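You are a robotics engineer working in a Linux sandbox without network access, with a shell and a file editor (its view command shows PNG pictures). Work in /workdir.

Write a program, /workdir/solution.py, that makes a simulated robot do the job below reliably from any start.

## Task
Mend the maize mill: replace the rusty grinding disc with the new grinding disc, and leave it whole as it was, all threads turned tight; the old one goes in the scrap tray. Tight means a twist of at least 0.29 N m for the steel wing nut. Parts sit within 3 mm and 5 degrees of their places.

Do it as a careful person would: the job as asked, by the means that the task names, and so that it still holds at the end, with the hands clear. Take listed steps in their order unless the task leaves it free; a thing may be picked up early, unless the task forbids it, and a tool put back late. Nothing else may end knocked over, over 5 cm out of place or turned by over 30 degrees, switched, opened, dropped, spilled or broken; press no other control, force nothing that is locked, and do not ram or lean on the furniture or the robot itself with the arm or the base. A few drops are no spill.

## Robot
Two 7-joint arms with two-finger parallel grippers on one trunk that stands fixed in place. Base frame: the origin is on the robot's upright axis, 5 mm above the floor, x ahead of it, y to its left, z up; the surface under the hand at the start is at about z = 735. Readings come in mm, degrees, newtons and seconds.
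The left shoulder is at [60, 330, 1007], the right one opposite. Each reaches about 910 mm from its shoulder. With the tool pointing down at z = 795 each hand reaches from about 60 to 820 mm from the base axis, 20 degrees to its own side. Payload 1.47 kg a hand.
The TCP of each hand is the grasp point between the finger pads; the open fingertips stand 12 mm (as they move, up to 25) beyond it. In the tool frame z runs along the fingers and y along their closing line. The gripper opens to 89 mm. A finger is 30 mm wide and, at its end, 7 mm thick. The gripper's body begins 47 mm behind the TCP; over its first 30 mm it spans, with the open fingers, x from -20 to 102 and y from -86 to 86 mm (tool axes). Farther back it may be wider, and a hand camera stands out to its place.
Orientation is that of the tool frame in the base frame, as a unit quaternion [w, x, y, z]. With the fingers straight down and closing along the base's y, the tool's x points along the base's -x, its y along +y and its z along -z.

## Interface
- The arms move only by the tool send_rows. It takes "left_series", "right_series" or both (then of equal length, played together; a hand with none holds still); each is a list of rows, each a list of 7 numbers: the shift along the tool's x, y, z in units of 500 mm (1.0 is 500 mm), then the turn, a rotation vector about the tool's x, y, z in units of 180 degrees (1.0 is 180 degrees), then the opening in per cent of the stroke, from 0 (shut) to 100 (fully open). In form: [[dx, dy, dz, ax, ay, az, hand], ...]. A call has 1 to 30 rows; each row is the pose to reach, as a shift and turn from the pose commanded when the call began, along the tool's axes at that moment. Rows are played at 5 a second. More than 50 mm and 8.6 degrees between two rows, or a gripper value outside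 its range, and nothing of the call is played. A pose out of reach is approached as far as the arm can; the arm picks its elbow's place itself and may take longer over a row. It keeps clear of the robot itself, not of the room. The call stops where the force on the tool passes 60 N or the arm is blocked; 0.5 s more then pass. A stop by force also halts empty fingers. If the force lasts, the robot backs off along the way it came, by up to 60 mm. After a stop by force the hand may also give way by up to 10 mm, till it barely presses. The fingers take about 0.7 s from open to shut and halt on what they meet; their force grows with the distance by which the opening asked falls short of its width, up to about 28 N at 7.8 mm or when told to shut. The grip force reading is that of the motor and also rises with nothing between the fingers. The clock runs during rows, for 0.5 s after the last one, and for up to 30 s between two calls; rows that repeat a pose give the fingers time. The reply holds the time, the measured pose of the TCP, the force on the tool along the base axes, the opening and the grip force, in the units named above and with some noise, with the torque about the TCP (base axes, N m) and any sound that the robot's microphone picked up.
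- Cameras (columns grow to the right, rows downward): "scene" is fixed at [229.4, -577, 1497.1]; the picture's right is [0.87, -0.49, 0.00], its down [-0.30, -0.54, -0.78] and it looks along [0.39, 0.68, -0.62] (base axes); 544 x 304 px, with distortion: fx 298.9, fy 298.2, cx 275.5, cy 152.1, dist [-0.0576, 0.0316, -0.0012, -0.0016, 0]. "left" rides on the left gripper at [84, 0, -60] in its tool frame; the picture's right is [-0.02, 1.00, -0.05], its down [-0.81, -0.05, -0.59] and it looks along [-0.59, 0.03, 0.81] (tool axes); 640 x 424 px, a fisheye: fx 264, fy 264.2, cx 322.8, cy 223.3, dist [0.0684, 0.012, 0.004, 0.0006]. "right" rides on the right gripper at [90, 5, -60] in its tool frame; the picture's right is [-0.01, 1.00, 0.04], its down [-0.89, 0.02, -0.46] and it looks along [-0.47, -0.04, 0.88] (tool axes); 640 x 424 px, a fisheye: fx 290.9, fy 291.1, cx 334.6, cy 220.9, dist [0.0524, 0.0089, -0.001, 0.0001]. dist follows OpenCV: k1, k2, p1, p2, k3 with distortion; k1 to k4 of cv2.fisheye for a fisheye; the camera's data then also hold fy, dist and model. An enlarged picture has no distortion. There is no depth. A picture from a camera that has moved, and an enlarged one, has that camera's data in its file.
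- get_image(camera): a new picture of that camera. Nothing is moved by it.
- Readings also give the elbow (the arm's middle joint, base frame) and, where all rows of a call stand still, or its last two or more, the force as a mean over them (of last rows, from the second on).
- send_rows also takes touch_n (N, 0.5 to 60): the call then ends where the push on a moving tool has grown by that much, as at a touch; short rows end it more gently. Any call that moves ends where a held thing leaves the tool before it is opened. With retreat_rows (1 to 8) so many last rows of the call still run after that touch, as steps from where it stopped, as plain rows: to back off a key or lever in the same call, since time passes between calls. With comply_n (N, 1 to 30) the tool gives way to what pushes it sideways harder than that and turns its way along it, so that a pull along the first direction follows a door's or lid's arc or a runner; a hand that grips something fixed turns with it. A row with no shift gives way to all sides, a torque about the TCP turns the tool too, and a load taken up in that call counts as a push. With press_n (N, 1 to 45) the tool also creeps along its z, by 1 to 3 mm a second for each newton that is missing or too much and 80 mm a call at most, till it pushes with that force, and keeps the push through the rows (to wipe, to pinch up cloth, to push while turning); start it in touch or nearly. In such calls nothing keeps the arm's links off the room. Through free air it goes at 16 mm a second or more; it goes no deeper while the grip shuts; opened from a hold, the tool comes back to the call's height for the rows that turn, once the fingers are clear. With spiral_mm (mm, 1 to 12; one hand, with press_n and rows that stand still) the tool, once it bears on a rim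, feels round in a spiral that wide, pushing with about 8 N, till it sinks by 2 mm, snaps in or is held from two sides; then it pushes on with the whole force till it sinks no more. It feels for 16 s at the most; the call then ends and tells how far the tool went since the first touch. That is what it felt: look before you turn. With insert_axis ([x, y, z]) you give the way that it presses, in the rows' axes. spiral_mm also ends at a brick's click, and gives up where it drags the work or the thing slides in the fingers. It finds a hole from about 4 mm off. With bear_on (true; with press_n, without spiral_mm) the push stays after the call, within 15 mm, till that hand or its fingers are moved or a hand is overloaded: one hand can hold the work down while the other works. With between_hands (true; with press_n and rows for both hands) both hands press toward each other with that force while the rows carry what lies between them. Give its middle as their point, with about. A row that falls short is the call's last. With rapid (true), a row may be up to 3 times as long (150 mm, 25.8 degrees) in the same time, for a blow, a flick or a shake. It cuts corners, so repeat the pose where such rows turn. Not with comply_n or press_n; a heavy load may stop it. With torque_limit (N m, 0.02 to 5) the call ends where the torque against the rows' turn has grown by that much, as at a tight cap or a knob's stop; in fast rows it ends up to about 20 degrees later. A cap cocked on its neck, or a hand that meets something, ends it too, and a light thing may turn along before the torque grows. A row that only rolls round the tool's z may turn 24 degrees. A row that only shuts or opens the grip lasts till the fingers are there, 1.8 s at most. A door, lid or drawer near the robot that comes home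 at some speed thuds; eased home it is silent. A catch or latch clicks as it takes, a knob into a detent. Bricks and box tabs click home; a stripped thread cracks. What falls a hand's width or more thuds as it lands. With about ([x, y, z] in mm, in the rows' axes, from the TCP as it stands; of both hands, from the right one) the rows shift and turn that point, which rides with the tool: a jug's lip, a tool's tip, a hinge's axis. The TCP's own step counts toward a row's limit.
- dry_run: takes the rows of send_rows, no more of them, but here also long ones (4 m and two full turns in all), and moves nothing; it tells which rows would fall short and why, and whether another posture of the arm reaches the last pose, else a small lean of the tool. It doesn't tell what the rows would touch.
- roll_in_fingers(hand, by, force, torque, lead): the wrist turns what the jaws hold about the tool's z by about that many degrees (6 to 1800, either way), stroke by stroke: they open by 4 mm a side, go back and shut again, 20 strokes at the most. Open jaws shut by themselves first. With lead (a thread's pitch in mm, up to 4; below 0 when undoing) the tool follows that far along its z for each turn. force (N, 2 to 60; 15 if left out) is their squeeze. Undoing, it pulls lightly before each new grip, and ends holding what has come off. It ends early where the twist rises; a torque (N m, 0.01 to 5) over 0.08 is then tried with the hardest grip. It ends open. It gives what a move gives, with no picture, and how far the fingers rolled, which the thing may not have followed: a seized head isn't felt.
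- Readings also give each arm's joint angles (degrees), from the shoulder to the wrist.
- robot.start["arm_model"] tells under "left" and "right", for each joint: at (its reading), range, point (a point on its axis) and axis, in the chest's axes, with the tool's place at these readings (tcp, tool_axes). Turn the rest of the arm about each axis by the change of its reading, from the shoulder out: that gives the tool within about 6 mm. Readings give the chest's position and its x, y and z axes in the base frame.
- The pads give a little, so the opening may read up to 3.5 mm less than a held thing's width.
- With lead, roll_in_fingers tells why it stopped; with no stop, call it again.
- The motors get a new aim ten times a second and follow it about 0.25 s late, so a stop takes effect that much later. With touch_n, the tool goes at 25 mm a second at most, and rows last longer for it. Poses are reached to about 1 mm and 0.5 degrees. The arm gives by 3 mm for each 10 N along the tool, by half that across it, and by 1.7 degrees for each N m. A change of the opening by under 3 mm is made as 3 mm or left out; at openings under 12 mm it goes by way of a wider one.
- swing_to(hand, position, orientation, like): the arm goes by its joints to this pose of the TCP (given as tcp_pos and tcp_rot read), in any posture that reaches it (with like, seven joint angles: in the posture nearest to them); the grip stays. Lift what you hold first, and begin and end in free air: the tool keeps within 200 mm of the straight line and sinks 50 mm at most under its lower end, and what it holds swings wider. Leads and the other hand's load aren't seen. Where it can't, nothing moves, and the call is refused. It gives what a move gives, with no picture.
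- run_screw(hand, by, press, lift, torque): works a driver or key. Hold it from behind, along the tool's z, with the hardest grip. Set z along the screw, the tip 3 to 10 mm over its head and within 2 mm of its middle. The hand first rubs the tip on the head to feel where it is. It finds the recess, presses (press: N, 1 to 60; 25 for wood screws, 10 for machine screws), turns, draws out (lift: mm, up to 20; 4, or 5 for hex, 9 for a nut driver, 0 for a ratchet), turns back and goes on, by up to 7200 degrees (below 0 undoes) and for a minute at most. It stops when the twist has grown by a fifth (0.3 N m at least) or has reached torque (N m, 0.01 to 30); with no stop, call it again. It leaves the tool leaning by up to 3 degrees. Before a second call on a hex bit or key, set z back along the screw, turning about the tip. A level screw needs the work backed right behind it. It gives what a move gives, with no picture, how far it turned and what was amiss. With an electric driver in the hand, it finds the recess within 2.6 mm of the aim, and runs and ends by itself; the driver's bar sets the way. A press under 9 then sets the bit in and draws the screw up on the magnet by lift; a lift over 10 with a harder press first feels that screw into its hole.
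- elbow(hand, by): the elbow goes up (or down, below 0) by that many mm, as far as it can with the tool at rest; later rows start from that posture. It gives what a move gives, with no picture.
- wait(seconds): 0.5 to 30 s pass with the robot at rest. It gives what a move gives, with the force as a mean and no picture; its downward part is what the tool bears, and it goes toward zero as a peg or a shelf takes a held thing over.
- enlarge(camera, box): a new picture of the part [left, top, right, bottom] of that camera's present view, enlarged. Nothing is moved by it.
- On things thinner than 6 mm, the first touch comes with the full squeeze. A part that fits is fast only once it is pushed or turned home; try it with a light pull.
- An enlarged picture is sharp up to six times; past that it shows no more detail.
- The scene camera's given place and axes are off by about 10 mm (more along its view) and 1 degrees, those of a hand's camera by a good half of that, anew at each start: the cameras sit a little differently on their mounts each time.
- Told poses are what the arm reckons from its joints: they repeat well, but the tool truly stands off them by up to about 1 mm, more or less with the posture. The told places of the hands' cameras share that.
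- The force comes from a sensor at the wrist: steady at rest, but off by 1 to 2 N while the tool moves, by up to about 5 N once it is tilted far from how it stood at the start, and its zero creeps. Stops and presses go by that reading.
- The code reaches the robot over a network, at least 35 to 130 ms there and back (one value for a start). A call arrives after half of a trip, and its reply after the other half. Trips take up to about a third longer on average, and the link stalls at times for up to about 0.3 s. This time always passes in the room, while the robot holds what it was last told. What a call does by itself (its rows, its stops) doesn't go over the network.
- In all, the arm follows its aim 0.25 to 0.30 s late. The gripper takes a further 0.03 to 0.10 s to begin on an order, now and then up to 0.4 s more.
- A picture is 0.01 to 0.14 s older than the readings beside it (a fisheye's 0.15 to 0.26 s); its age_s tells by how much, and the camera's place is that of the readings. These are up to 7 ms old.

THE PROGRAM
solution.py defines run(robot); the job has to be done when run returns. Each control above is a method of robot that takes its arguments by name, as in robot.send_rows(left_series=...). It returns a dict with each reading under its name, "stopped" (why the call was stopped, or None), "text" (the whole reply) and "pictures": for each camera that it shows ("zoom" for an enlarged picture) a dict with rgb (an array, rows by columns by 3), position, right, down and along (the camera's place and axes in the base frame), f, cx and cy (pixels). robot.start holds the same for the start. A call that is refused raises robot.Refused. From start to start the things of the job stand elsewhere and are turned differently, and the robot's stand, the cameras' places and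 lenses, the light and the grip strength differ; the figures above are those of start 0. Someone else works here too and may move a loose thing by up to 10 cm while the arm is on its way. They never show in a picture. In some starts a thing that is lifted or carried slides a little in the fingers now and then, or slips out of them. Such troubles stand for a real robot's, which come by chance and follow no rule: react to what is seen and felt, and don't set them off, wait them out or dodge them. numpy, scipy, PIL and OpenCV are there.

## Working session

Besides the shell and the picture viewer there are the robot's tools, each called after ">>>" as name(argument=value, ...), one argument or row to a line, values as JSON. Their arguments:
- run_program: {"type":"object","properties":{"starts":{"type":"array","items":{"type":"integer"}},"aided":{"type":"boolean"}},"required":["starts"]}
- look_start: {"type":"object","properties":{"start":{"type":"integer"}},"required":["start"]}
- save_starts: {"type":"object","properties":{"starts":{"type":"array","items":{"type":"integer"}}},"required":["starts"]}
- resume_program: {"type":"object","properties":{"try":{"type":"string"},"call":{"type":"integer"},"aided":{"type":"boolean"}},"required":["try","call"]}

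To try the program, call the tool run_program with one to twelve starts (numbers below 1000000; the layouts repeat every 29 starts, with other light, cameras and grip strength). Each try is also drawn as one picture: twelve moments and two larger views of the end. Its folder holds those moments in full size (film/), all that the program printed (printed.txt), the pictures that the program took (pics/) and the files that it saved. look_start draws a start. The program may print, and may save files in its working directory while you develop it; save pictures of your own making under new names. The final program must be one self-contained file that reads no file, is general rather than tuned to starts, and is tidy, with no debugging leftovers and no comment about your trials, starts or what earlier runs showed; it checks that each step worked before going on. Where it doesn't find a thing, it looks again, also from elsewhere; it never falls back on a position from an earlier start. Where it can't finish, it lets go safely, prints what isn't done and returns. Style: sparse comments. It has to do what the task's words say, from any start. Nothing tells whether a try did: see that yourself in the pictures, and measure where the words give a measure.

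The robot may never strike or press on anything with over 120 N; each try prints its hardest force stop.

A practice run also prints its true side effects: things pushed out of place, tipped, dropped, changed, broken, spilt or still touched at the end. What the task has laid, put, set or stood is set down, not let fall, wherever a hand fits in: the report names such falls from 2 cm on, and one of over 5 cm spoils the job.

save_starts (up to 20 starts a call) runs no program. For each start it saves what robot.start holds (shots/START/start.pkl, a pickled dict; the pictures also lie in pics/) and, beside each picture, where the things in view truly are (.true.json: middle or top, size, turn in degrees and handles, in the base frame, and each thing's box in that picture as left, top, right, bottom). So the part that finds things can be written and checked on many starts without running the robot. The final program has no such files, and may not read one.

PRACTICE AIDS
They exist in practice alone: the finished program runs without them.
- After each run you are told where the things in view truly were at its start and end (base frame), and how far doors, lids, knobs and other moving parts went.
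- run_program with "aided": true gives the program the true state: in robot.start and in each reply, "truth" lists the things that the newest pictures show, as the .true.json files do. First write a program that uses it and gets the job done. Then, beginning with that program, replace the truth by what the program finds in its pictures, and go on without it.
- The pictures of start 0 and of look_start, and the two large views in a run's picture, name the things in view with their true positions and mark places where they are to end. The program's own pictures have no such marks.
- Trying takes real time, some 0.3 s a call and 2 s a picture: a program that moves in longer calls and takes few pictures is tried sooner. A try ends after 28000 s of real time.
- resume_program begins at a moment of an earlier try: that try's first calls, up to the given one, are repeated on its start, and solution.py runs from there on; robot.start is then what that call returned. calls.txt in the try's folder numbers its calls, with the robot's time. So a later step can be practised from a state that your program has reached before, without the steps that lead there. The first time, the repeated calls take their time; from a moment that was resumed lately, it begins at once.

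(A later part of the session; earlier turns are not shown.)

>>> run_program(
  starts=[205,223,224,226,228,229,230,231,208,212,217,222],
  aided=false,
)

```text
start 205: the program ran to its end; ended at 928 s after 553 calls; force stops 0; side effects: none; picture: runs/016_start205/film.png
truly, at the start (base frame, mm): new grinding disc middle [463.0, 496.0, 751.0], turned 23.0 degrees; brass thrust cup middle [579.0, 209.0, 877.0], turned -86.0 degrees; mill bridge middle [579.0, 209.0, 901.0], turned -86.0 degrees; steel wing nut middle [514.0, 204.0, 907.0], turned 109.0 degrees; steel wing nut middle [644.0, 214.0, 905.0], turned 60.0 degrees; rusty grinding disc middle [579.0, 209.0, 858.0], turned -86.0 degrees; scrap top [681.0, -72.0, 744.0], turned -74.0 degrees
truly, at the end (base frame, mm): new grinding disc middle [579.0, 209.0, 858.0], turned 4.0 degrees; brass thrust cup middle [579.0, 209.0, 877.0], turned -85.0 degrees; mill bridge middle [579.0, 209.0, 901.0], turned -85.0 degrees; steel wing nut middle [514.0, 204.0, 905.0], turned -44.0 degrees; steel wing nut middle [644.0, 214.0, 905.0], turned -45.0 degrees; rusty grinding disc middle [680.0, -72.0, 755.0], turned -160.0 degrees; scrap top [681.0, -72.0, 744.0], turned -74.0 degrees
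Trying again: the rusty disc is not where it was.
The near wing nut is tight at 0.58 N m.
The far wing nut is tight at 0.50 N m.
The near wing nut is tight at 0.49 N m.
The mill is mended.

start 223: the program ran to its end; ended at 1071 s after 535 calls; force stops 0; side effects: none; picture: runs/016_start223/film.png
truly, at the start (base frame, mm): new grinding disc middle [483.0, 413.0, 747.0], turned -45.0 degrees; brass thrust cup middle [663.0, 130.0, 883.0], turned -85.0 degrees; mill bridge middle [663.0, 130.0, 910.0], turned -85.0 degrees; steel wing nut middle [593.0, 124.0, 915.0], turned 7.0 degrees; steel wing nut middle [733.0, 136.0, 916.0], turned 44.0 degrees; rusty grinding disc middle [663.0, 130.0, 863.0], turned -85.0 degrees; scrap top [709.0, -222.0, 739.0], turned -91.0 degrees; jar of honey middle [618.0, 353.0, 788.0], turned 17.0 degrees
truly, at the end (base frame, mm): new grinding disc middle [483.0, 413.0, 747.0], turned -45.0 degrees; brass thrust cup middle [616.0, 75.0, 761.0], turned -88.0 degrees; mill bridge middle [432.0, 590.0, 765.0], turned -60.0 degrees; steel wing nut middle [484.0, 0.0, 746.0], turned -120.0 degrees; steel wing nut middle [468.0, 236.0, 746.0], turned -90.0 degrees; rusty grinding disc middle [663.0, 130.0, 863.0], turned -85.0 degrees; scrap top [709.0, -222.0, 739.0], turned -91.0 degrees; jar of honey middle [618.0, 353.0, 788.0], turned 17.0 degrees; green plastic beaker middle [603.0, 506.0, 783.0], turned 147.0 degrees
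Trying again: the brass cup slipped out of the fingers.
Trying again: the brass cup was not found.
Trying again: the brass cup was not found.
Trying again: the brass cup was not found.
Trying again: the brass cup was not found.
Giving up: the brass cup was not found.
Not done: take off the brass cup; take off the rusty disc; put the rusty disc in the scrap tray; put on the new disc; put on the brass cup; put on the bridge; screw on the near wing nut; screw on the far wing nut; go over the near wing nut again.

start 224: the program ran to its end; ended at 1104 s after 577 calls; force stops 0; side effects: none; picture: runs/016_start224/film.png
truly, at the start (base frame, mm): new grinding disc middle [551.0, 257.0, 755.0], turned -24.0 degrees; brass thrust cup middle [629.0, 75.0, 891.0], turned -85.0 degrees; mill bridge middle [629.0, 75.0, 918.0], turned -85.0 degrees; steel wing nut middle [559.0, 69.0, 921.0], turned -85.0 degrees; steel wing nut middle [699.0, 80.0, 923.0], turned -81.0 degrees; rusty grinding disc middle [629.0, 75.0, 870.0], turned -85.0 degrees; scrap top [524.0, -185.0, 747.0], turned -95.0 degrees; scrap tray middle [524.0, -185.0, 757.0], turned -95.0 degrees
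truly, at the end (base frame, mm): new grinding disc middle [630.0, 74.0, 870.0], turned -85.0 degrees; brass thrust cup middle [630.0, 75.0, 891.0], turned -84.0 degrees; mill bridge middle [630.0, 74.0, 918.0], turned -85.0 degrees; steel wing nut middle [559.0, 69.0, 921.0], turned -34.0 degrees; steel wing nut middle [699.0, 80.0, 921.0], turned -34.0 degrees; rusty grinding disc middle [525.0, -186.0, 759.0], turned -50.0 degrees; scrap top [524.0, -185.0, 747.0], turned -95.0 degrees; blue plastic beaker middle [467.0, 402.0, 791.0], turned -88.0 degrees; press pillar middle [484.0, -458.0, 789.0], turned -68.0 degrees; jar of honey middle [568.0, 485.0, 796.0], turned -161.0 degrees
The near wing nut is tight at 0.48 N m.
The far wing nut is tight at 0.48 N m.
The near wing nut is tight at 0.50 N m.
The mill is mended.

start 226: the program ran to its end; ended at 847 s after 517 calls; force stops 0; side effects: none; picture: runs/016_start226/film.png
truly, at the start (base frame, mm): new grinding disc middle [420.0, 267.0, 758.0], turned 133.0 degrees; brass thrust cup middle [603.0, 121.0, 881.0], turned -95.0 degrees; mill bridge middle [603.0, 121.0, 905.0], turned -95.0 degrees; steel wing nut middle [539.0, 126.0, 911.0], turned 82.0 degrees; steel wing nut middle [666.0, 116.0, 909.0], turned -95.0 degrees; rusty grinding disc middle [603.0, 121.0, 863.0], turned -95.0 degrees; scrap top [544.0, -193.0, 751.0], turned -49.0 degrees; scrap tray middle [544.0, -193.0, 761.0], turned -49.0 degrees
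truly, at the end (base frame, mm): new grinding disc middle [603.0, 121.0, 863.0], turned 85.0 degrees; brass thrust cup middle [602.0, 121.0, 881.0], turned -105.0 degrees; mill bridge middle [604.0, 121.0, 905.0], turned -94.0 degrees; steel wing nut middle [539.0, 126.0, 909.0], turned -99.0 degrees; steel wing nut middle [666.0, 116.0, 909.0], turned -98.0 degrees; rusty grinding disc middle [545.0, -192.0, 761.0], turned -155.0 degrees; scrap top [544.0, -193.0, 751.0], turned -49.0 degrees
Trying again: the brass cup slipped out of the fingers.
Trying again: the bridge slipped out of the fingers.
The near wing nut is tight at 0.48 N m.
The far wing nut is tight at 0.51 N m.
The near wing nut is tight at 0.51 N m.
The mill is mended.

start 228: the program ran to its end; ended at 1211 s after 630 calls; force stops 0; side effects: none; picture: runs/016_start228/film.png
truly, at the start (base frame, mm): new grinding disc middle [542.0, 269.0, 758.0], turned 147.0 degrees; brass thrust cup middle [633.0, 49.0, 885.0], turned -92.0 degrees; mill bridge middle [633.0, 49.0, 910.0], turned -92.0 degrees; steel wing nut middle [568.0, 52.0, 914.0], turned -92.0 degrees; steel wing nut middle [699.0, 47.0, 916.0], turned -142.0 degrees; rusty grinding disc middle [633.0, 49.0, 866.0], turned -92.0 degrees; scrap top [577.0, -204.0, 752.0], turned -105.0 degrees; scrap tray middle [577.0, -204.0, 762.0], turned -105.0 degrees
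truly, at the end (base frame, mm): new grinding disc middle [634.0, 50.0, 866.0], turned 176.0 degrees; brass thrust cup middle [634.0, 50.0, 885.0], turned -93.0 degrees; mill bridge middle [634.0, 50.0, 910.0], turned -92.0 degrees; steel wing nut middle [568.0, 52.0, 913.0], turned -42.0 degrees; steel wing nut middle [699.0, 47.0, 913.0], turned -70.0 degrees; rusty grinding disc middle [579.0, -204.0, 762.0], turned -135.0 degrees; scrap top [577.0, -204.0, 752.0], turned -105.0 degrees
The near wing nut is tight at 0.47 N m.
The far wing nut is tight at 0.48 N m.
The near wing nut is tight at 0.47 N m.
The mill is mended.

start 229: the program ran to its end; ended at 913 s after 534 calls; force stops 0; side effects: none; picture: runs/016_start229/film.png
truly, at the start (base frame, mm): new grinding disc middle [495.0, 218.0, 749.0], turned 162.0 degrees; brass thrust cup middle [618.0, 130.0, 876.0], turned -93.0 degrees; mill bridge middle [618.0, 130.0, 901.0], turned -93.0 degrees; steel wing nut middle [553.0, 134.0, 905.0], turned -93.0 degrees; steel wing nut middle [683.0, 126.0, 905.0], turned 39.0 degrees; rusty grinding disc middle [618.0, 130.0, 857.0], turned -93.0 degrees; scrap top [636.0, -190.0, 743.0], turned -96.0 degrees; toilet roll middle [484.0, 424.0, 786.0], turned -20.0 degrees
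truly, at the end (base frame, mm): new grinding disc middle [619.0, 129.0, 857.0], turned 87.0 degrees; mill bridge middle [618.0, 129.0, 901.0], turned -93.0 degrees; steel wing nut middle [553.0, 134.0, 904.0], turned -96.0 degrees; steel wing nut middle [683.0, 126.0, 904.0], turned -96.0 degrees; rusty grinding disc middle [636.0, -191.0, 753.0], turned -140.0 degrees; scrap top [636.0, -190.0, 743.0], turned -96.0 degrees; toilet roll middle [484.0, 424.0, 786.0], turned -20.0 degrees; jar of honey middle [475.0, 586.0, 791.0], turned 39.0 degrees
The near wing nut is tight at 0.46 N m.
The far wing nut is tight at 0.46 N m.
The near wing nut is tight at 0.52 N m.
The mill is mended.

start 230: the program ran to its end; ended at 1026 s after 572 calls; force stops 0; side effects: none; picture: runs/016_start230/film.png
truly, at the start (base frame, mm): new grinding disc middle [478.0, 125.0, 746.0], turned 64.0 degrees; brass thrust cup middle [618.0, 75.0, 885.0], turned -91.0 degrees; mill bridge middle [618.0, 75.0, 912.0], turned -91.0 degrees; steel wing nut middle [547.0, 77.0, 916.0], turned -91.0 degrees; steel wing nut middle [690.0, 74.0, 916.0], turned -91.0 degrees; rusty grinding disc middle [618.0, 75.0, 864.0], turned -91.0 degrees; scrap top [493.0, -209.0, 738.0], turned -42.0 degrees; scrap tray middle [493.0, -209.0, 748.0], turned -42.0 degrees
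truly, at the end (base frame, mm): new grinding disc middle [618.0, 75.0, 864.0], turned -91.0 degrees; brass thrust cup middle [618.0, 75.0, 885.0], turned -91.0 degrees; mill bridge middle [618.0, 76.0, 912.0], turned -92.0 degrees; steel wing nut middle [547.0, 77.0, 916.0], turned 6.0 degrees; steel wing nut middle [690.0, 74.0, 916.0], turned -172.0 degrees; rusty grinding disc middle [494.0, -210.0, 750.0], turned -150.0 degrees; scrap top [493.0, -209.0, 738.0], turned -42.0 degrees; jar of honey middle [487.0, 457.0, 787.0], turned -22.0 degrees
Trying again: the rusty disc is not where it was.
Trying again: the bridge slipped out of the fingers.
The near wing nut is tight at 0.52 N m.
The far wing nut is tight at 0.52 N m.
The near wing nut is tight at 0.55 N m.
The mill is mended.

start 231: the program ran to its end; ended at 1326 s after 682 calls; force stops 0; side effects: none; picture: runs/016_start231/film.png
truly, at the start (base frame, mm): new grinding disc middle [472.0, -119.0, 743.0], turned -79.0 degrees; brass thrust cup middle [626.0, -28.0, 872.0], turned -96.0 degrees; mill bridge middle [626.0, -28.0, 897.0], turned -96.0 degrees; steel wing nut middle [560.0, -20.0, 902.0], turned -1.0 degrees; steel wing nut middle [692.0, -35.0, 901.0], turned -96.0 degrees; rusty grinding disc middle [626.0, -28.0, 852.0], turned -96.0 degrees; scrap top [534.0, -360.0, 736.0], turned -63.0 degrees
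truly, at the end (base frame, mm): new grinding disc middle [626.0, -28.0, 852.0], turned -7.0 degrees; brass thrust cup middle [626.0, -28.0, 872.0], turned 68.0 degrees; mill bridge middle [627.0, -29.0, 897.0], turned -96.0 degrees; steel wing nut middle [560.0, -20.0, 901.0], turned -58.0 degrees; steel wing nut middle [692.0, -35.0, 901.0], turned -59.0 degrees; rusty grinding disc middle [534.0, -359.0, 747.0], turned -155.0 degrees; scrap top [534.0, -360.0, 736.0], turned -63.0 degrees; scrap tray middle [534.0, -360.0, 746.0], turned -63.0 degrees
Trying again: the brass cup slipped out of the fingers.
Trying again: the rusty disc is not where it was.
The near wing nut is tight at 0.48 N m.
The far wing nut is tight at 0.49 N m.
The near wing nut is tight at 0.48 N m.
The mill is mended.

start 208: the program ran to its end; ended at 1106 s after 584 calls; force stops 0; side effects: none; picture: runs/016_start208/film.png
truly, at the start (base frame, mm): new grinding disc middle [580.0, 335.0, 749.0], turned -42.0 degrees; brass thrust cup middle [653.0, 108.0, 878.0], turned -91.0 degrees; mill bridge middle [653.0, 108.0, 903.0], turned -91.0 degrees; steel wing nut middle [587.0, 109.0, 906.0], turned -91.0 degrees; steel wing nut middle [719.0, 106.0, 906.0], turned -91.0 degrees; rusty grinding disc middle [653.0, 108.0, 858.0], turned -91.0 degrees; scrap top [716.0, -231.0, 743.0], turned -60.0 degrees
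truly, at the end (base frame, mm): new grinding disc middle [653.0, 108.0, 858.0], turned -92.0 degrees; mill bridge middle [654.0, 108.0, 903.0], turned -91.0 degrees; steel wing nut middle [587.0, 109.0, 906.0], turned -51.0 degrees; steel wing nut middle [719.0, 106.0, 906.0], turned -19.0 degrees; rusty grinding disc middle [716.0, -231.0, 753.0], turned -160.0 degrees; scrap top [716.0, -231.0, 743.0], turned -60.0 degrees; jar of honey middle [530.0, 504.0, 791.0], turned -8.0 degrees; jar of honey middle [629.0, -532.0, 791.0], turned -33.0 degrees
The near wing nut is tight at 0.47 N m.
The far wing nut is tight at 0.47 N m.
The near wing nut is tight at 0.50 N m.
The mill is mended.

start 212: the program ran to its end; ended at 973 s after 572 calls; force stops 0; side effects: none; picture: runs/016_start212/film.png
truly, at the start (base frame, mm): new grinding disc middle [425.0, 153.0, 750.0], turned -107.0 degrees; brass thrust cup middle [603.0, 123.0, 884.0], turned -94.0 degrees; mill bridge middle [603.0, 123.0, 910.0], turned -94.0 degrees; steel wing nut middle [534.0, 128.0, 914.0], turned -94.0 degrees; steel wing nut middle [672.0, 118.0, 914.0], turned -94.0 degrees; rusty grinding disc middle [603.0, 123.0, 864.0], turned -94.0 degrees; scrap top [606.0, -180.0, 743.0], turned -47.0 degrees
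truly, at the end (base frame, mm): new grinding disc middle [603.0, 123.0, 864.0], turned -94.0 degrees; brass thrust cup middle [603.0, 123.0, 884.0], turned -94.0 degrees; mill bridge middle [604.0, 123.0, 910.0], turned -95.0 degrees; steel wing nut middle [534.0, 128.0, 914.0], turned -93.0 degrees; steel wing nut middle [672.0, 118.0, 914.0], turned -120.0 degrees; rusty grinding disc middle [606.0, -180.0, 754.0], turned -120.0 degrees; scrap top [606.0, -180.0, 743.0], turned -47.0 degrees
Trying again: the rusty disc slipped out of the fingers.
The near wing nut is tight at 0.47 N m.
The far wing nut is tight at 0.49 N m.
The near wing nut is tight at 0.47 N m.
The mill is mended.

start 217: the program ran to its end; ended at 958 s after 552 calls; force stops 0; side effects: none; picture: runs/016_start217/film.png
truly, at the start (base frame, mm): new grinding disc middle [479.0, 101.0, 741.0], turned -168.0 degrees; brass thrust cup middle [627.0, 108.0, 866.0], turned -96.0 degrees; mill bridge middle [627.0, 108.0, 890.0], turned -96.0 degrees; steel wing nut middle [563.0, 114.0, 895.0], turned 138.0 degrees; steel wing nut middle [691.0, 101.0, 896.0], turned -160.0 degrees; rusty grinding disc middle [627.0, 108.0, 847.0], turned -96.0 degrees; scrap top [618.0, -183.0, 735.0], turned -119.0 degrees
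truly, at the end (base frame, mm): new grinding disc middle [627.0, 107.0, 847.0], turned -5.0 degrees; brass thrust cup middle [627.0, 107.0, 866.0], turned -95.0 degrees; mill bridge middle [627.0, 108.0, 890.0], turned -96.0 degrees; steel wing nut middle [563.0, 114.0, 894.0], turned -29.0 degrees; steel wing nut middle [691.0, 101.0, 894.0], turned -28.0 degrees; rusty grinding disc middle [618.0, -182.0, 746.0], turned -165.0 degrees; scrap top [618.0, -183.0, 735.0], turned -119.0 degrees
Trying again: the rusty disc is not where it was.
The near wing nut is tight at 0.50 N m.
The far wing nut is tight at 0.47 N m.
The near wing nut is tight at 0.49 N m.
The mill is mended.

start 222: the program ran to its end; ended at 1060 s after 582 calls; force stops 0; side effects: none; picture: runs/016_start222/film.png
truly, at the start (base frame, mm): new grinding disc middle [639.0, 356.0, 747.0], turned 21.0 degrees; brass thrust cup middle [627.0, 44.0, 874.0], turned -89.0 degrees; mill bridge middle [627.0, 44.0, 899.0], turned -89.0 degrees; steel wing nut middle [561.0, 43.0, 905.0], turned 116.0 degrees; steel wing nut middle [692.0, 45.0, 905.0], turned 147.0 degrees; rusty grinding disc middle [627.0, 44.0, 855.0], turned -89.0 degrees; scrap top [704.0, -237.0, 740.0], turned -85.0 degrees
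truly, at the end (base frame, mm): new grinding disc middle [627.0, 44.0, 855.0], turned 1.0 degrees; brass thrust cup middle [627.0, 44.0, 874.0], turned -89.0 degrees; mill bridge middle [626.0, 44.0, 899.0], turned -89.0 degrees; steel wing nut middle [561.0, 43.0, 903.0], turned -33.0 degrees; steel wing nut middle [692.0, 45.0, 903.0], turned -34.0 degrees; rusty grinding disc middle [706.0, -236.0, 751.0], turned -130.0 degrees; scrap top [704.0, -237.0, 740.0], turned -85.0 degrees
Trying again: the far wing nut slipped out of the fingers.
The near wing nut is tight at 0.45 N m.
Trying again: the far wing nut is not where it was.
The far wing nut is tight at 0.51 N m.
The near wing nut is tight at 0.46 N m.
The mill is mended.
```

```bash
cd /workdir; cp solution.py dev/solution_v1.py; ls runs/016_start223/pics | grep png | wc -l; ls runs/016_start223/pics | grep png | tail -50 | tr '\n' ' '; grep -n "left the tool" runs/016_start*/calls.txt | cut -c1-300; head -5 runs/016_start223/calls.txt | cut -c1-300
```

```text
107
388_zoom.png 394_zoom.png 400_left.png 403_left.png 407_left.png 410_zoom.png 413_zoom.png 416_zoom.png 419_zoom.png 422_zoom.png 425_left.png 429_left.png 432_left.png 435_zoom.png 439_zoom.png 448_zoom.png 455_left.png 458_left.png 461_left.png 464_zoom.png 467_zoom.png 470_zoom.png 474_zoom.png 477_left.png 480_left.png 483_left.png 487_zoom.png 490_zoom.png 496_zoom.png 503_zoom.png 506_left.png 509_left.png 512_left.png 521_zoom.png 528_zoom.png 531_zoom.png 534_zoom.png 537_left.png 540_left.png 543_left.png 546_zoom.png 550_zoom.png 557_zoom.png 563_zoom.png 566_left.png 569_left.png 572_left.png 575_zoom.png 581_zoom.png 585_zoom.png 1 1.5 s swing_to
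2 2.6 s send_rows
3 2.7 s get_image
4 4.4 s send_rows
5 4.6 s enlarge
```

View /workdir/runs/016_start223/film.png

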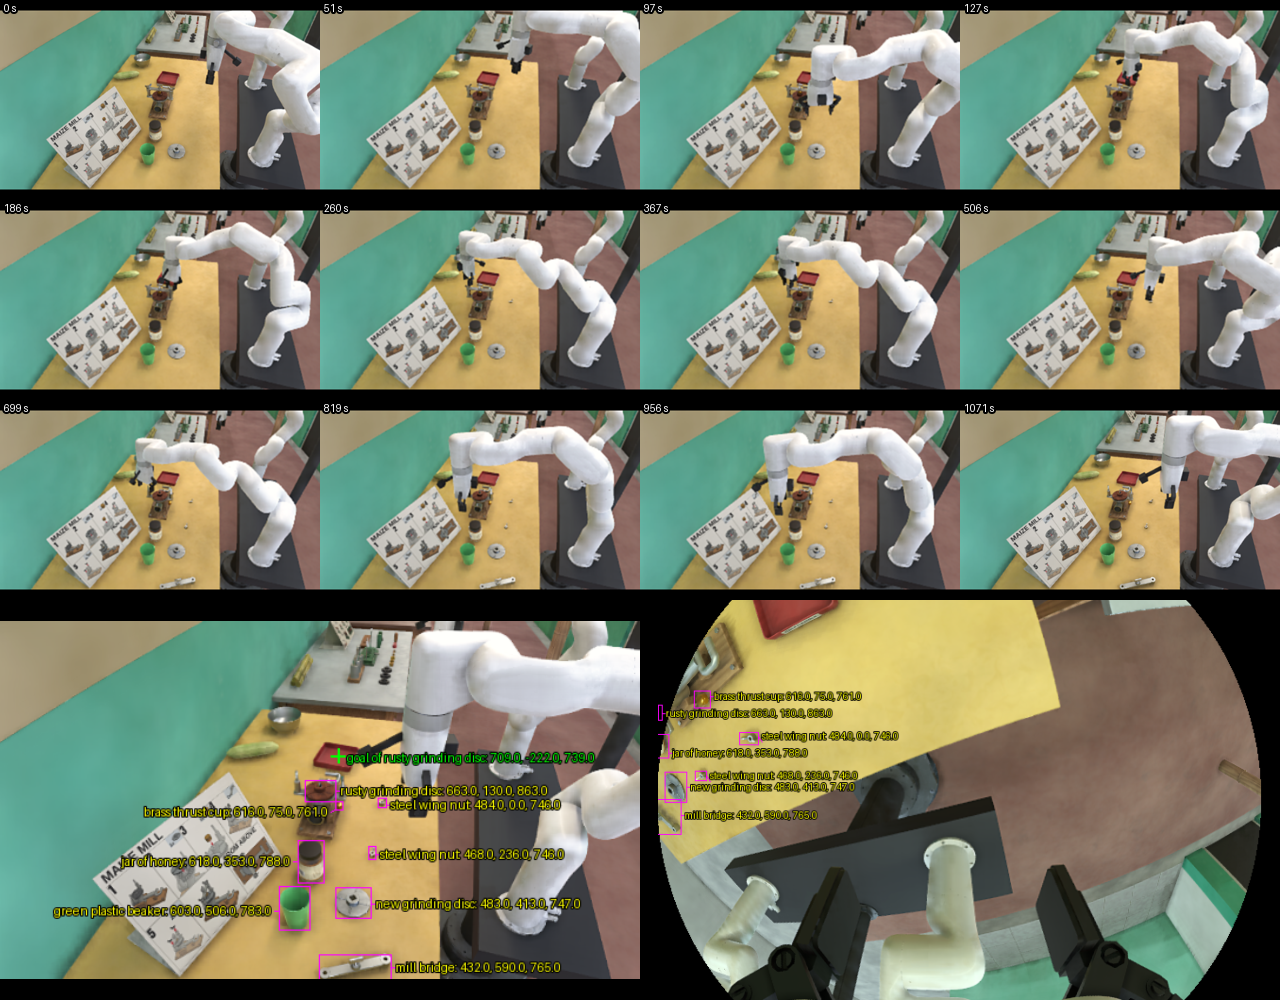

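```bash
cd /workdir && cat dev/sheet.py; ls runs/016_start223/pics | grep png | tr '\n' ' '; sed -n 310,345p runs/016_start223/calls.txt | tr '\n' ';'; cat dev/log.py; cat dev/off.py; cat dev/topple.py
```

```text
import sys,cv2,numpy as np
def sheet(files,out,cols=3,scale=1.0,labels=None):
    ims=[cv2.imread(f) if isinstance(f,str) else f for f in files]
    h=max(i.shape[0] for i in ims);w=max(i.shape[1] for i in ims)
    rows=(len(ims)+cols-1)//cols
    S=np.zeros((rows*h,cols*w,3),np.uint8)
    for k,i in enumerate(ims):
        i=i.copy()
        lab=labels[k] if labels else (files[k][-28:] if isinstance(files[k],str) else str(k))
        cv2.putText(i,lab,(3,14),0,0.45,(0,255,0),1)
        S[k//cols*h:k//cols*h+i.shape[0],k%cols*w:k%cols*w+i.shape[1]]=i
    if scale!=1:S=cv2.resize(S,None,fx=scale,fy=scale,interpolation=cv2.INTER_AREA if scale<1 else cv2.INTER_CUBIC)
    cv2.imwrite(out,S)
if __name__=='__main__':
    sheet(sys.argv[4:],sys.argv[1],int(sys.argv[2]),float(sys.argv[3]))
000_left.png 000_right.png 000_scene.png 003_right.png 005_zoom.png 008_zoom.png 010_zoom.png 014_right.png 020_left.png 023_zoom.png 025_zoom.png 027_zoom.png 031_left.png 034_left.png 045_zoom.png 046_left.png 050_zoom.png 051_left.png 056_zoom.png 057_left.png 061_zoom.png 062_left.png 066_zoom.png 070_zoom.png 082_zoom.png 147_zoom.png 150_zoom.png 155_zoom.png 158_zoom.png 171_zoom.png 272_zoom.png 276_zoom.png 280_zoom.png 283_zoom.png 288_zoom.png 292_zoom.png 297_zoom.png 303_zoom.png 309_zoom.png 314_zoom.png 317_left.png 320_left.png 323_left.png 328_zoom.png 331_zoom.png 340_zoom.png 347_left.png 350_left.png 353_left.png 359_zoom.png 362_zoom.png 366_zoom.png 369_zoom.png 372_left.png 375_left.png 378_left.png 381_zoom.png 388_zoom.png 394_zoom.png 400_left.png 403_left.png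 407_left.png 410_zoom.png 413_zoom.png 416_zoom.png 419_zoom.png 422_zoom.png 425_left.png 429_left.png 432_left.png 435_zoom.png 439_zoom.png 448_zoom.png 455_left.png 458_left.png 461_left.png 464_zoom.png 467_zoom.png 470_zoom.png 474_zoom.png 477_left.png 480_left.png 483_left.png 487_zoom.png 490_zoom.png 496_zoom.png 503_zoom.png 506_left.png 509_left.png 512_left.png 521_zoom.png 528_zoom.png 531_zoom.png 534_zoom.png 537_left.png 540_left.png 543_left.png 546_zoom.png 550_zoom.png 557_zoom.png 563_zoom.png 566_left.png 569_left.png 572_left.png 575_zoom.png 581_zoom.png 585_zoom.png 310 645.0 s send_rows;311 646.0 s send_rows;312 647.0 s send_rows;313 652.1 s send_rows;314 654.0 s send_rows;315 654.1 s enlarge;316 656.5 s send_rows;317 657.8 s send_rows;318 658.0 s enlarge;319 661.0 s send_rows;320 663.1 s send_rows;321 663.2 s enlarge;322 669.6 s send_rows;323 671.0 s send_rows;324 671.1 s enlarge;325 675.9 s send_rows;326 677.2 s send_rows;327 677.3 s get_image;328 682.1 s send_rows;329 683.4 s send_rows;330 683.5 s get_image;331 688.0 s send_rows;332 689.3 s send_rows;333 689.4 s get_image;334 692.5 s send_rows;335 694.8 s send_rows;336 695.0 s enlarge;337 696.9 s send_rows;338 697.9 s send_rows;339 698.9 s send_rows;340 702.2 s send_rows;341 704.1 s send_rows;342 704.2 s enlarge;343 706.4 s send_rows;344 707.4 s send_rows;345 708.3 s send_rows;

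# ---- development logging
import pickle, traceback, time, re
np.set_printoptions(suppress=True, precision=2, linewidth=250)
LOG = open('log.txt', 'w'); ST = dict(t=0., n=0, pic=0, depth=0, truth=None)
def log(*a): print('%6.1f %3d' % (ST['t'], ST['n']), ' ' * ST['depth'] + ' '.join(str(v) for v in a), file=LOG, flush=True)
def ps(p): return '%s y%.1f t%.1f' % (np.round(p.p, 1), p.yaw, p.tilt)
class Spy:
    def __init__(s, r): s.r = r; s.start = r.start; s.Refused = r.Refused
    def __getattr__(s, k):
        f = getattr(s.r, k)
        def g(**kw):
            try: o = f(**kw)
            except Exception as e: log('REFUSED', k, e); raise
            ST['n'] += 1; ST['t'] = o.get('time_s', ST['t'])
            if o.get('truth'):
                ST['truth'] = o['truth']
                for t in o['truth']:
                    c = np.array(t.get('centre', t.get('top')), float); L = ST.setdefault('last', {}).setdefault(t['name'], [])
                    if not any(np.linalg.norm(c - q) < 10 for q in L):
                        hs = [h.held.name for j in JOB for h in (j.left, j.right) if h.held]
                        if L and not any(h.split()[-1] in t['name'] and ('disc' not in h or h.split()[0] in t['name']) for h in hs): log('NEWPLACE', t['name'], L[-1], '->', c, 'tilt', t.get('tilt'))
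                        L.append(c)
            if k not in ('get_image', 'enlarge'):
                h = kw.get('hand') or ('left' if 'left_series' in kw else 'right')
                ex = [l for l in o['text'].split('\n') if not l.startswith(('left_', 'right_', 'chest', 'time', 'stops so'))]
                log('.', k[:4], h[0], len(kw.get(h + '_series', [])), {a: b for a, b in kw.items() if 'series' not in a and a not in ('hand', 'insert_axis')} or '', o[h + '_tcp_pos'], 'w', o[h + '_grip_width'], 'f', o[h + '_ft_force'], 'm', o[h + '_moment'], 'q', [int(q) for q in o[h + '_joint angles']], re.sub(r'\w+ joints allow[^]]*]', '', ' / '.join(ex))[:260])
            return o
        return g
def traced(cls, name, after=None):
    f = getattr(cls, name)
    def g(self, *a, **k):
        log('>', name, *[getattr(v, 'name', None) or getattr(v, 'side', None) or (np.round(v.p, 1) if isinstance(v, Pose) else round(v, 1) if isinstance(v, (int, float)) else '') for v in a]); ST['depth'] += 1
        try: r = f(self, *a, **k)
        except Trouble as e: log('TROUBLE', e); raise
        finally: ST['depth'] -= 1
        if after: after(self, r, *a)
        return r
    setattr(cls, name, g)
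def tru(part):
    key = {'near': 'nut', 'far': 'nut', 'brass': 'cup'}.get(part.name.split()[0], part.name.split()[0])
    c = [t for t in ST['truth'] or [] if key in t['name']]
    if not c: return ''
    t = min(c, key=lambda t: np.linalg.norm(t['centre'] - part.pose.p))
    return 'TRUE d %s y%s t%s' % (np.round(part.pose.p - [*t['centre'][:2], t['foot_top_z'][0]], 1), t['yaw'], t['tilt'])
_view = Hand.view
def view(self, picture):
    v = _view(self, picture); d = dict(picture); d['rgb'] = cv2.imencode('.jpg', v.rgb, [cv2.IMWRITE_JPEG_QUALITY, 95])[1]
    d.update(tool_p=v.tool.p, tool_R=v.tool.R, width=v.width, side=self.side, mount=self.mount.copy(), truth=ST['truth'], table=JOB[0].table,
             items=[(getattr(i, 'name', 'mill'), i.pose.p, i.pose.R, i.scale) for i in [JOB[0].mill, *JOB[0].parts] if i], held=self.held and self.held.name)
    pickle.dump(d, open('v%03d.pkl' % ST['pic'], 'wb')); log('pic', ST['pic']); ST['pic'] += 1
    return v
Hand.view = view
def seen(job, r, hand, part, *a): log('= seen', r, part.name, 'score %.2f' % part.score, ps(part.pose), tru(part))
def held(hand, r, *a): p = hand.held; log('= held', p.name, 'score %.2f' % p.score, 'in_hand', hand.in_hand.p, 'axis', np.degrees(hand.in_hand.R[:2, 2]), 'yaw %.1f' % hand.in_hand.yaw, ps(p.pose), tru(p))
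def found(job, r): log('= mill', ps(job.mill.pose), 's %.4f' % job.mill.scale, 'table %.1f' % job.table, 'mounts', job.left.mount, job.right.mount, 'tray', ps(job.tray.pose), 'new', ps(job.new.pose)); np.save('clutter.npy', job.clutter.astype(np.float16))
def inserted(job, r, hand, *a): p = hand.held; log('= inserted', p.name, 'off seat', (hand.pose * hand.in_hand).p - p.seat.p)
def aimed(job, r, hand, *a): p = hand.held; log('= aimed', p.name, 'off seat', (hand.pose * hand.in_hand).p - p.seat.p, ps(hand.pose * hand.in_hand))
traced(Hand, 'inspect', held)
for n, f in dict(observe=seen, search=seen, identify=seen, on_guide=seen, look_for_tray=lambda j, r, *a: log('= tray', ps(j.tray.pose), j.tray.score), find_everything=found, insert=inserted, aim_over_seat=aimed, choose_grip=lambda j, r, *a: log('= grip', r)).items(): traced(Job, n, f)
for n in 'travel take set_down remove scrap install unscrew screw_on tighten feel_table park stand_up reach_nut'.split(): traced(Job, n)
traced(Arm, 'swing')
_tw = Stroke.twist
def tw(self): t = _tw(self); log('twist %.3f angle %.1f w %.1f' % (t, self.angle(), self.hand.width)); return t
Stroke.twist = tw
_att = Job.attempt
def att(self, step, *a):
    if not self.tray: return _att(self, step, *a)
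    r = self.left.robot; self.left.robot = self.right.robot = None
    st = dict(table=self.table, clutter=self.clutter, mill=(self.mill.pose.p, self.mill.pose.R, self.mill.scale), tray=(self.tray.pose.p, self.tray.pose.R, self.tray.scale),
              parts=[(p.pose.p, p.pose.R, p.place) for p in self.parts], mounts=(self.left.mount, self.right.mount), start={k: v for k, v in r.start.items()} if not ST.get('saved') else None); ST['saved'] = 1
    st['start'] or ST['n'] != ST.get('sn') or st.clear(); ST['sn'] = ST['n']; st and pickle.dump(st, open('state%03d.pkl' % ST['n'], 'wb')); self.left.robot = self.right.robot = r
    return _att(self, step, *a)
Job.attempt = att
JOB = []
_init = Job.__init__
def init(self, robot): JOB.append(self); _init(self, robot)
Job.__init__ = init
_att2 = Job.attempt
def att2(self, *a):
    try: return _att2(self, *a)
    except Trouble: raise
    except Exception: log(traceback.format_exc()); raise
Job.attempt = att2
_run = run
def run(robot):
    try: _run(Spy(robot))
    except Exception: log(traceback.format_exc()); print(traceback.format_exc()[-300:])
    log('END')
import sys,glob,pickle,types
sys.path.insert(0,'/workdir/dev')
from lib import *
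ns=src(*'abcdefghi'); globals().update(ns)
def job_from(run,state=-1,pic=None):
    fs=sorted(glob.glob(f'/workdir/runs/{run}/state*.pkl')); s0=pickle.load(open(fs[0],'rb')); s=pickle.load(open(fs[state],'rb'))
    j=Job(types.SimpleNamespace(start=s0['start'],Refused=Exception))
    j.table,j.clutter=s['table'],s['clutter']; j.mill=mill=Item(MILL,Pose(*s['mill'][:2]),s['mill'][2]); j.tray=Item(TRAY,Pose(*s['tray'][:2]),s['tray'][2])
    j.nuts=[Part(n+' wing nut',WING_NUT,mill,(x,0,NUT_SEAT)) for n,x in (('near',-STUD_X),('far',STUD_X))]
    j.bridge=Part('bridge',CROSS_BAR,mill,BRIDGE_SEAT*UP); j.cup=Part('brass cup',THRUST_CUP,mill,CUP_SEAT*UP)
    j.old,j.new=(Part(n+' disc',GRINDING_DISC,mill,DISC_SEAT*UP) for n in('rusty','new'))
    j.parts=[*j.nuts,j.bridge,j.cup,j.old,j.new]
    for p,(a,R,pl) in zip(j.parts,s['parts']): p.pose,p.place=Pose(a,R),pl
    j.left.mount[:],j.right.mount[:]=s['mounts']
    if pic is not None:
        d=load(sorted(glob.glob(f'/workdir/runs/{run}/v*.pkl'))[pic])
        for p,it in zip(j.parts,d['items'][1:]): p.pose=Pose(it[1],it[2])
    return j
def view_of(run,k):
    d=load(f'/workdir/runs/{run}/v{k:03d}.pkl'); v=View(d,Pose(d['tool_p'],d['tool_R']),d['width'],d['mount']); v.d=d; return v


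# ---- development: tip each part over when it is first parked
_park = Job.park
def park(self, hand):
    part = hand.held
    if getattr(part, 'tipped', False) or part.kind is WING_NUT: return _park(self, hand)
    part.tipped = True
    relief = self.relief()
    def G(spot, a):
        g = hand.over(spot, a + (0 if part.kind is not CROSS_BAR else -90 * np.sign(a))); g = Pose(g.p, rot(rot_z(a) @ hand.outward(spot) * (72 if part.kind is CROSS_BAR else 62)) @ g.R)
        return g.raised(self.table + 12 - hand.body(g, hand.width + 30)[:, 2].min())
    g = min((G(s, a) for s in self.free_spots(part.radius + 10, count=14) for a in (-115, 115)), key=lambda g: hand.effort(g, hand.width, relief))
    low = min(hand.body(g, hand.width + 20)[:, 2].min(), 1e9)
    g = g.raised(self.table + 12 - low)
    self.travel(hand, g)
    hand.jaws(hand.width + 30); hand.move(hand.aim.shifted(-30 * hand.aim.R[:, 2]), hold=2)
    hand.held = None; part.pose, part.place = hand.pose * hand.in_hand, 'lost'
    raise Trouble('tipped on purpose')
Job.park = park
def mend(self):
    self.find_everything(); self.attempt(lambda: 0)
    for part in (*self.nuts, self.bridge, self.cup):
        try: self.attempt(self.remove, part)
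        except Trouble as e: return [str(e)]
        print(part.name, part.place, round(part.pose.tilt))
    return []
Job.mend = mend
```

```bash
cd /workdir && P=runs/016_start223/pics; python dev/sheet.py dev/s.jpg 3 0.75 $P/303_zoom.png $P/309_zoom.png $P/314_zoom.png $P/317_left.png $P/320_left.png $P/323_left.png $P/347_left.png $P/350_left.png $P/353_left.png
```

```text
(no output)
```

View /workdir/dev/s.jpg

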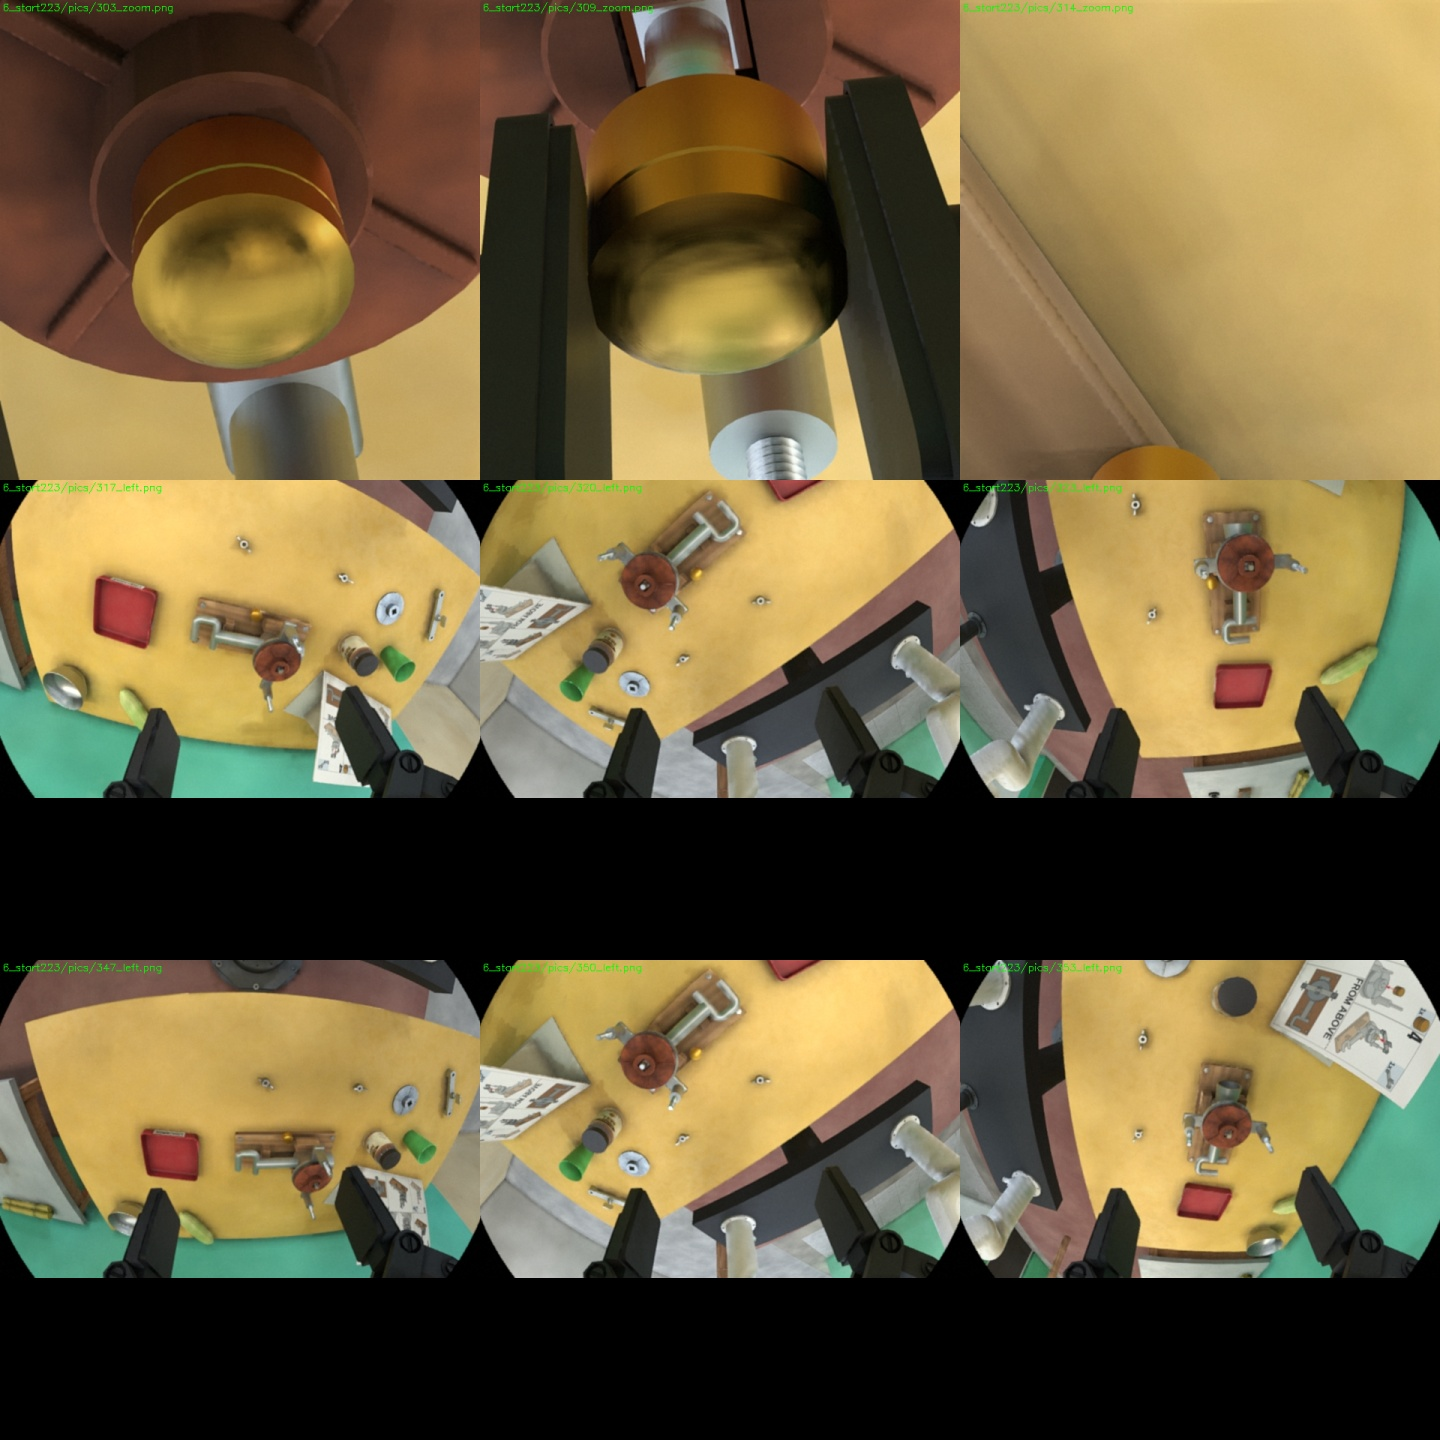

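```bash
cd /workdir && P=runs/016_start223/pics; A=$(ls runs/016_start229/pics/*zoom.png | tail -18 | head -4 | tail -1); B=$(ls runs/016_start208/pics/*zoom.png | tail -18 | head -4 | tail -1); ls runs/016_start229/pics/*.png | tail -34 | xargs -n1 basename | tr '\n' ' '; echo; ls runs/016_start208/pics/*.png | tail -34 | xargs -n1 basename | tr '\n' ' '; python dev/sheet.py dev/s.jpg 2 0.9 $P/045_zoom.png $P/050_zoom.png $P/056_zoom.png $P/061_zoom.png; cat dev/lib.py | head -60; cat $P/045_zoom.json
```

```text
314_zoom.png 317_zoom.png 320_zoom.png 321_left.png 327_zoom.png 330_zoom.png 335_zoom.png 338_zoom.png 341_zoom.png 342_left.png 350_zoom.png 353_zoom.png 359_zoom.png 362_zoom.png 364_zoom.png 365_left.png 371_zoom.png 374_zoom.png 379_zoom.png 383_zoom.png 386_zoom.png 387_left.png 395_zoom.png 398_zoom.png 447_zoom.png 470_zoom.png 475_zoom.png 478_zoom.png 480_zoom.png 481_left.png 490_zoom.png 493_zoom.png 542_zoom.png 567_zoom.png 
353_zoom.png 356_zoom.png 358_zoom.png 359_left.png 365_zoom.png 369_zoom.png 374_zoom.png 377_zoom.png 379_zoom.png 380_left.png 388_zoom.png 391_zoom.png 398_zoom.png 401_zoom.png 403_zoom.png 404_left.png 410_zoom.png 413_zoom.png 418_zoom.png 422_zoom.png 425_zoom.png 426_left.png 432_zoom.png 435_zoom.png 480_zoom.png 499_zoom.png 504_zoom.png 507_zoom.png 509_zoom.png 510_left.png 516_zoom.png 520_zoom.png 596_zoom.png 619_zoom.png import sys,glob,pickle,cv2,numpy as np
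sys.path.insert(0,'/workdir/dev')
from sheet import sheet
np.set_printoptions(suppress=True, precision=2, linewidth=200)
def load(f):
    d=pickle.load(open(f,'rb')); d['rgb']=cv2.imdecode(d['rgb'],1); d['name']=f.split('/')[-1][:-4]; return d
def loadall(run,pat='*'):
    return [load(f) for f in sorted(glob.glob(f'/workdir/runs/{run}*/v???_{pat}.pkl'))]
def show(ds,cols=3,scale=1,out='/workdir/dev/s.jpg'):
    sheet([d['rgb'][...,::-1] for d in ds],out,cols,scale,[d['name'] for d in ds])
def src(*names):
    ns={}
    for n in names:
        f=glob.glob(f'/workdir/src/{n}_*.py')[0]; exec(compile(open(f).read(),f,'exec'),ns)
    return ns
def overlay(view,items,around=(),zoom=1,fing=True,crop=None):
    im=cv2.resize(view.rgb[...,::-1],None,fx=zoom,fy=zoom,interpolation=cv2.INTER_CUBIC); F=view.fingers()
    cols=[(0,255,0),(255,0,255),(0,0,255),(255,255,0),(255,0,0),(0,255,255)]
    for k,it in enumerate(list(items)+(F if fing else [])):
        p,_=it.visible_edges(view.camera.p,[*items,*around,*F])
        for u in (view.project(p)+.5)*zoom-.5:
            if np.abs(u).max()<5000: cv2.circle(im,(int(u[0]*16),int(u[1]*16)),10,cols[k%6],-1,cv2.LINE_AA,4)
    if crop is not None:
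        u=(view.project(np.array(crop[0],float))+.5)*zoom; im=cv2.getRectSubPix(im,(crop[1],crop[1]),(float(round(u[0]))+.5,float(round(u[1]))+.5))
    return im
{"position": [581.5, 101.4, 1050.1], "right": [-0.2764, 0.9602, 0.0406], "down": [0.8443, 0.2224, 0.4876], "along": [0.4592, 0.169, -0.8721], "f": 623.1, "cx": 313.0, "cy": 379.1, "age_s": 0.261}
```

View /workdir/dev/s.jpg

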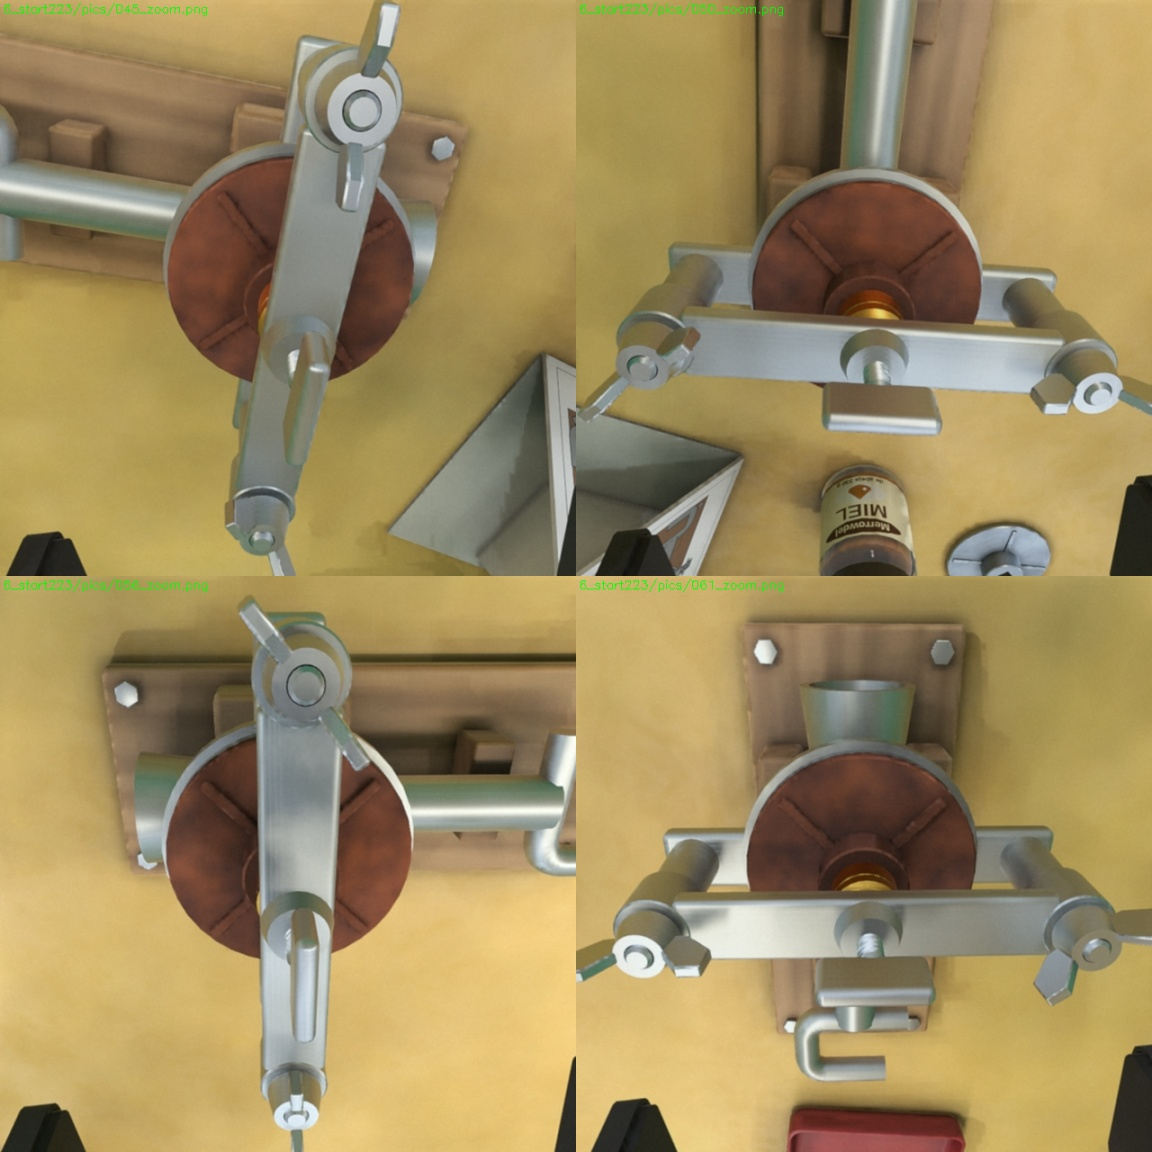

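```bash
cd /workdir && python dev/sheet.py dev/s2.jpg 4 0.5 runs/016_start229/pics/350_zoom.png runs/016_start229/pics/371_zoom.png runs/016_start208/pics/388_zoom.png runs/016_start208/pics/410_zoom.png
```

```text
(no output)
```

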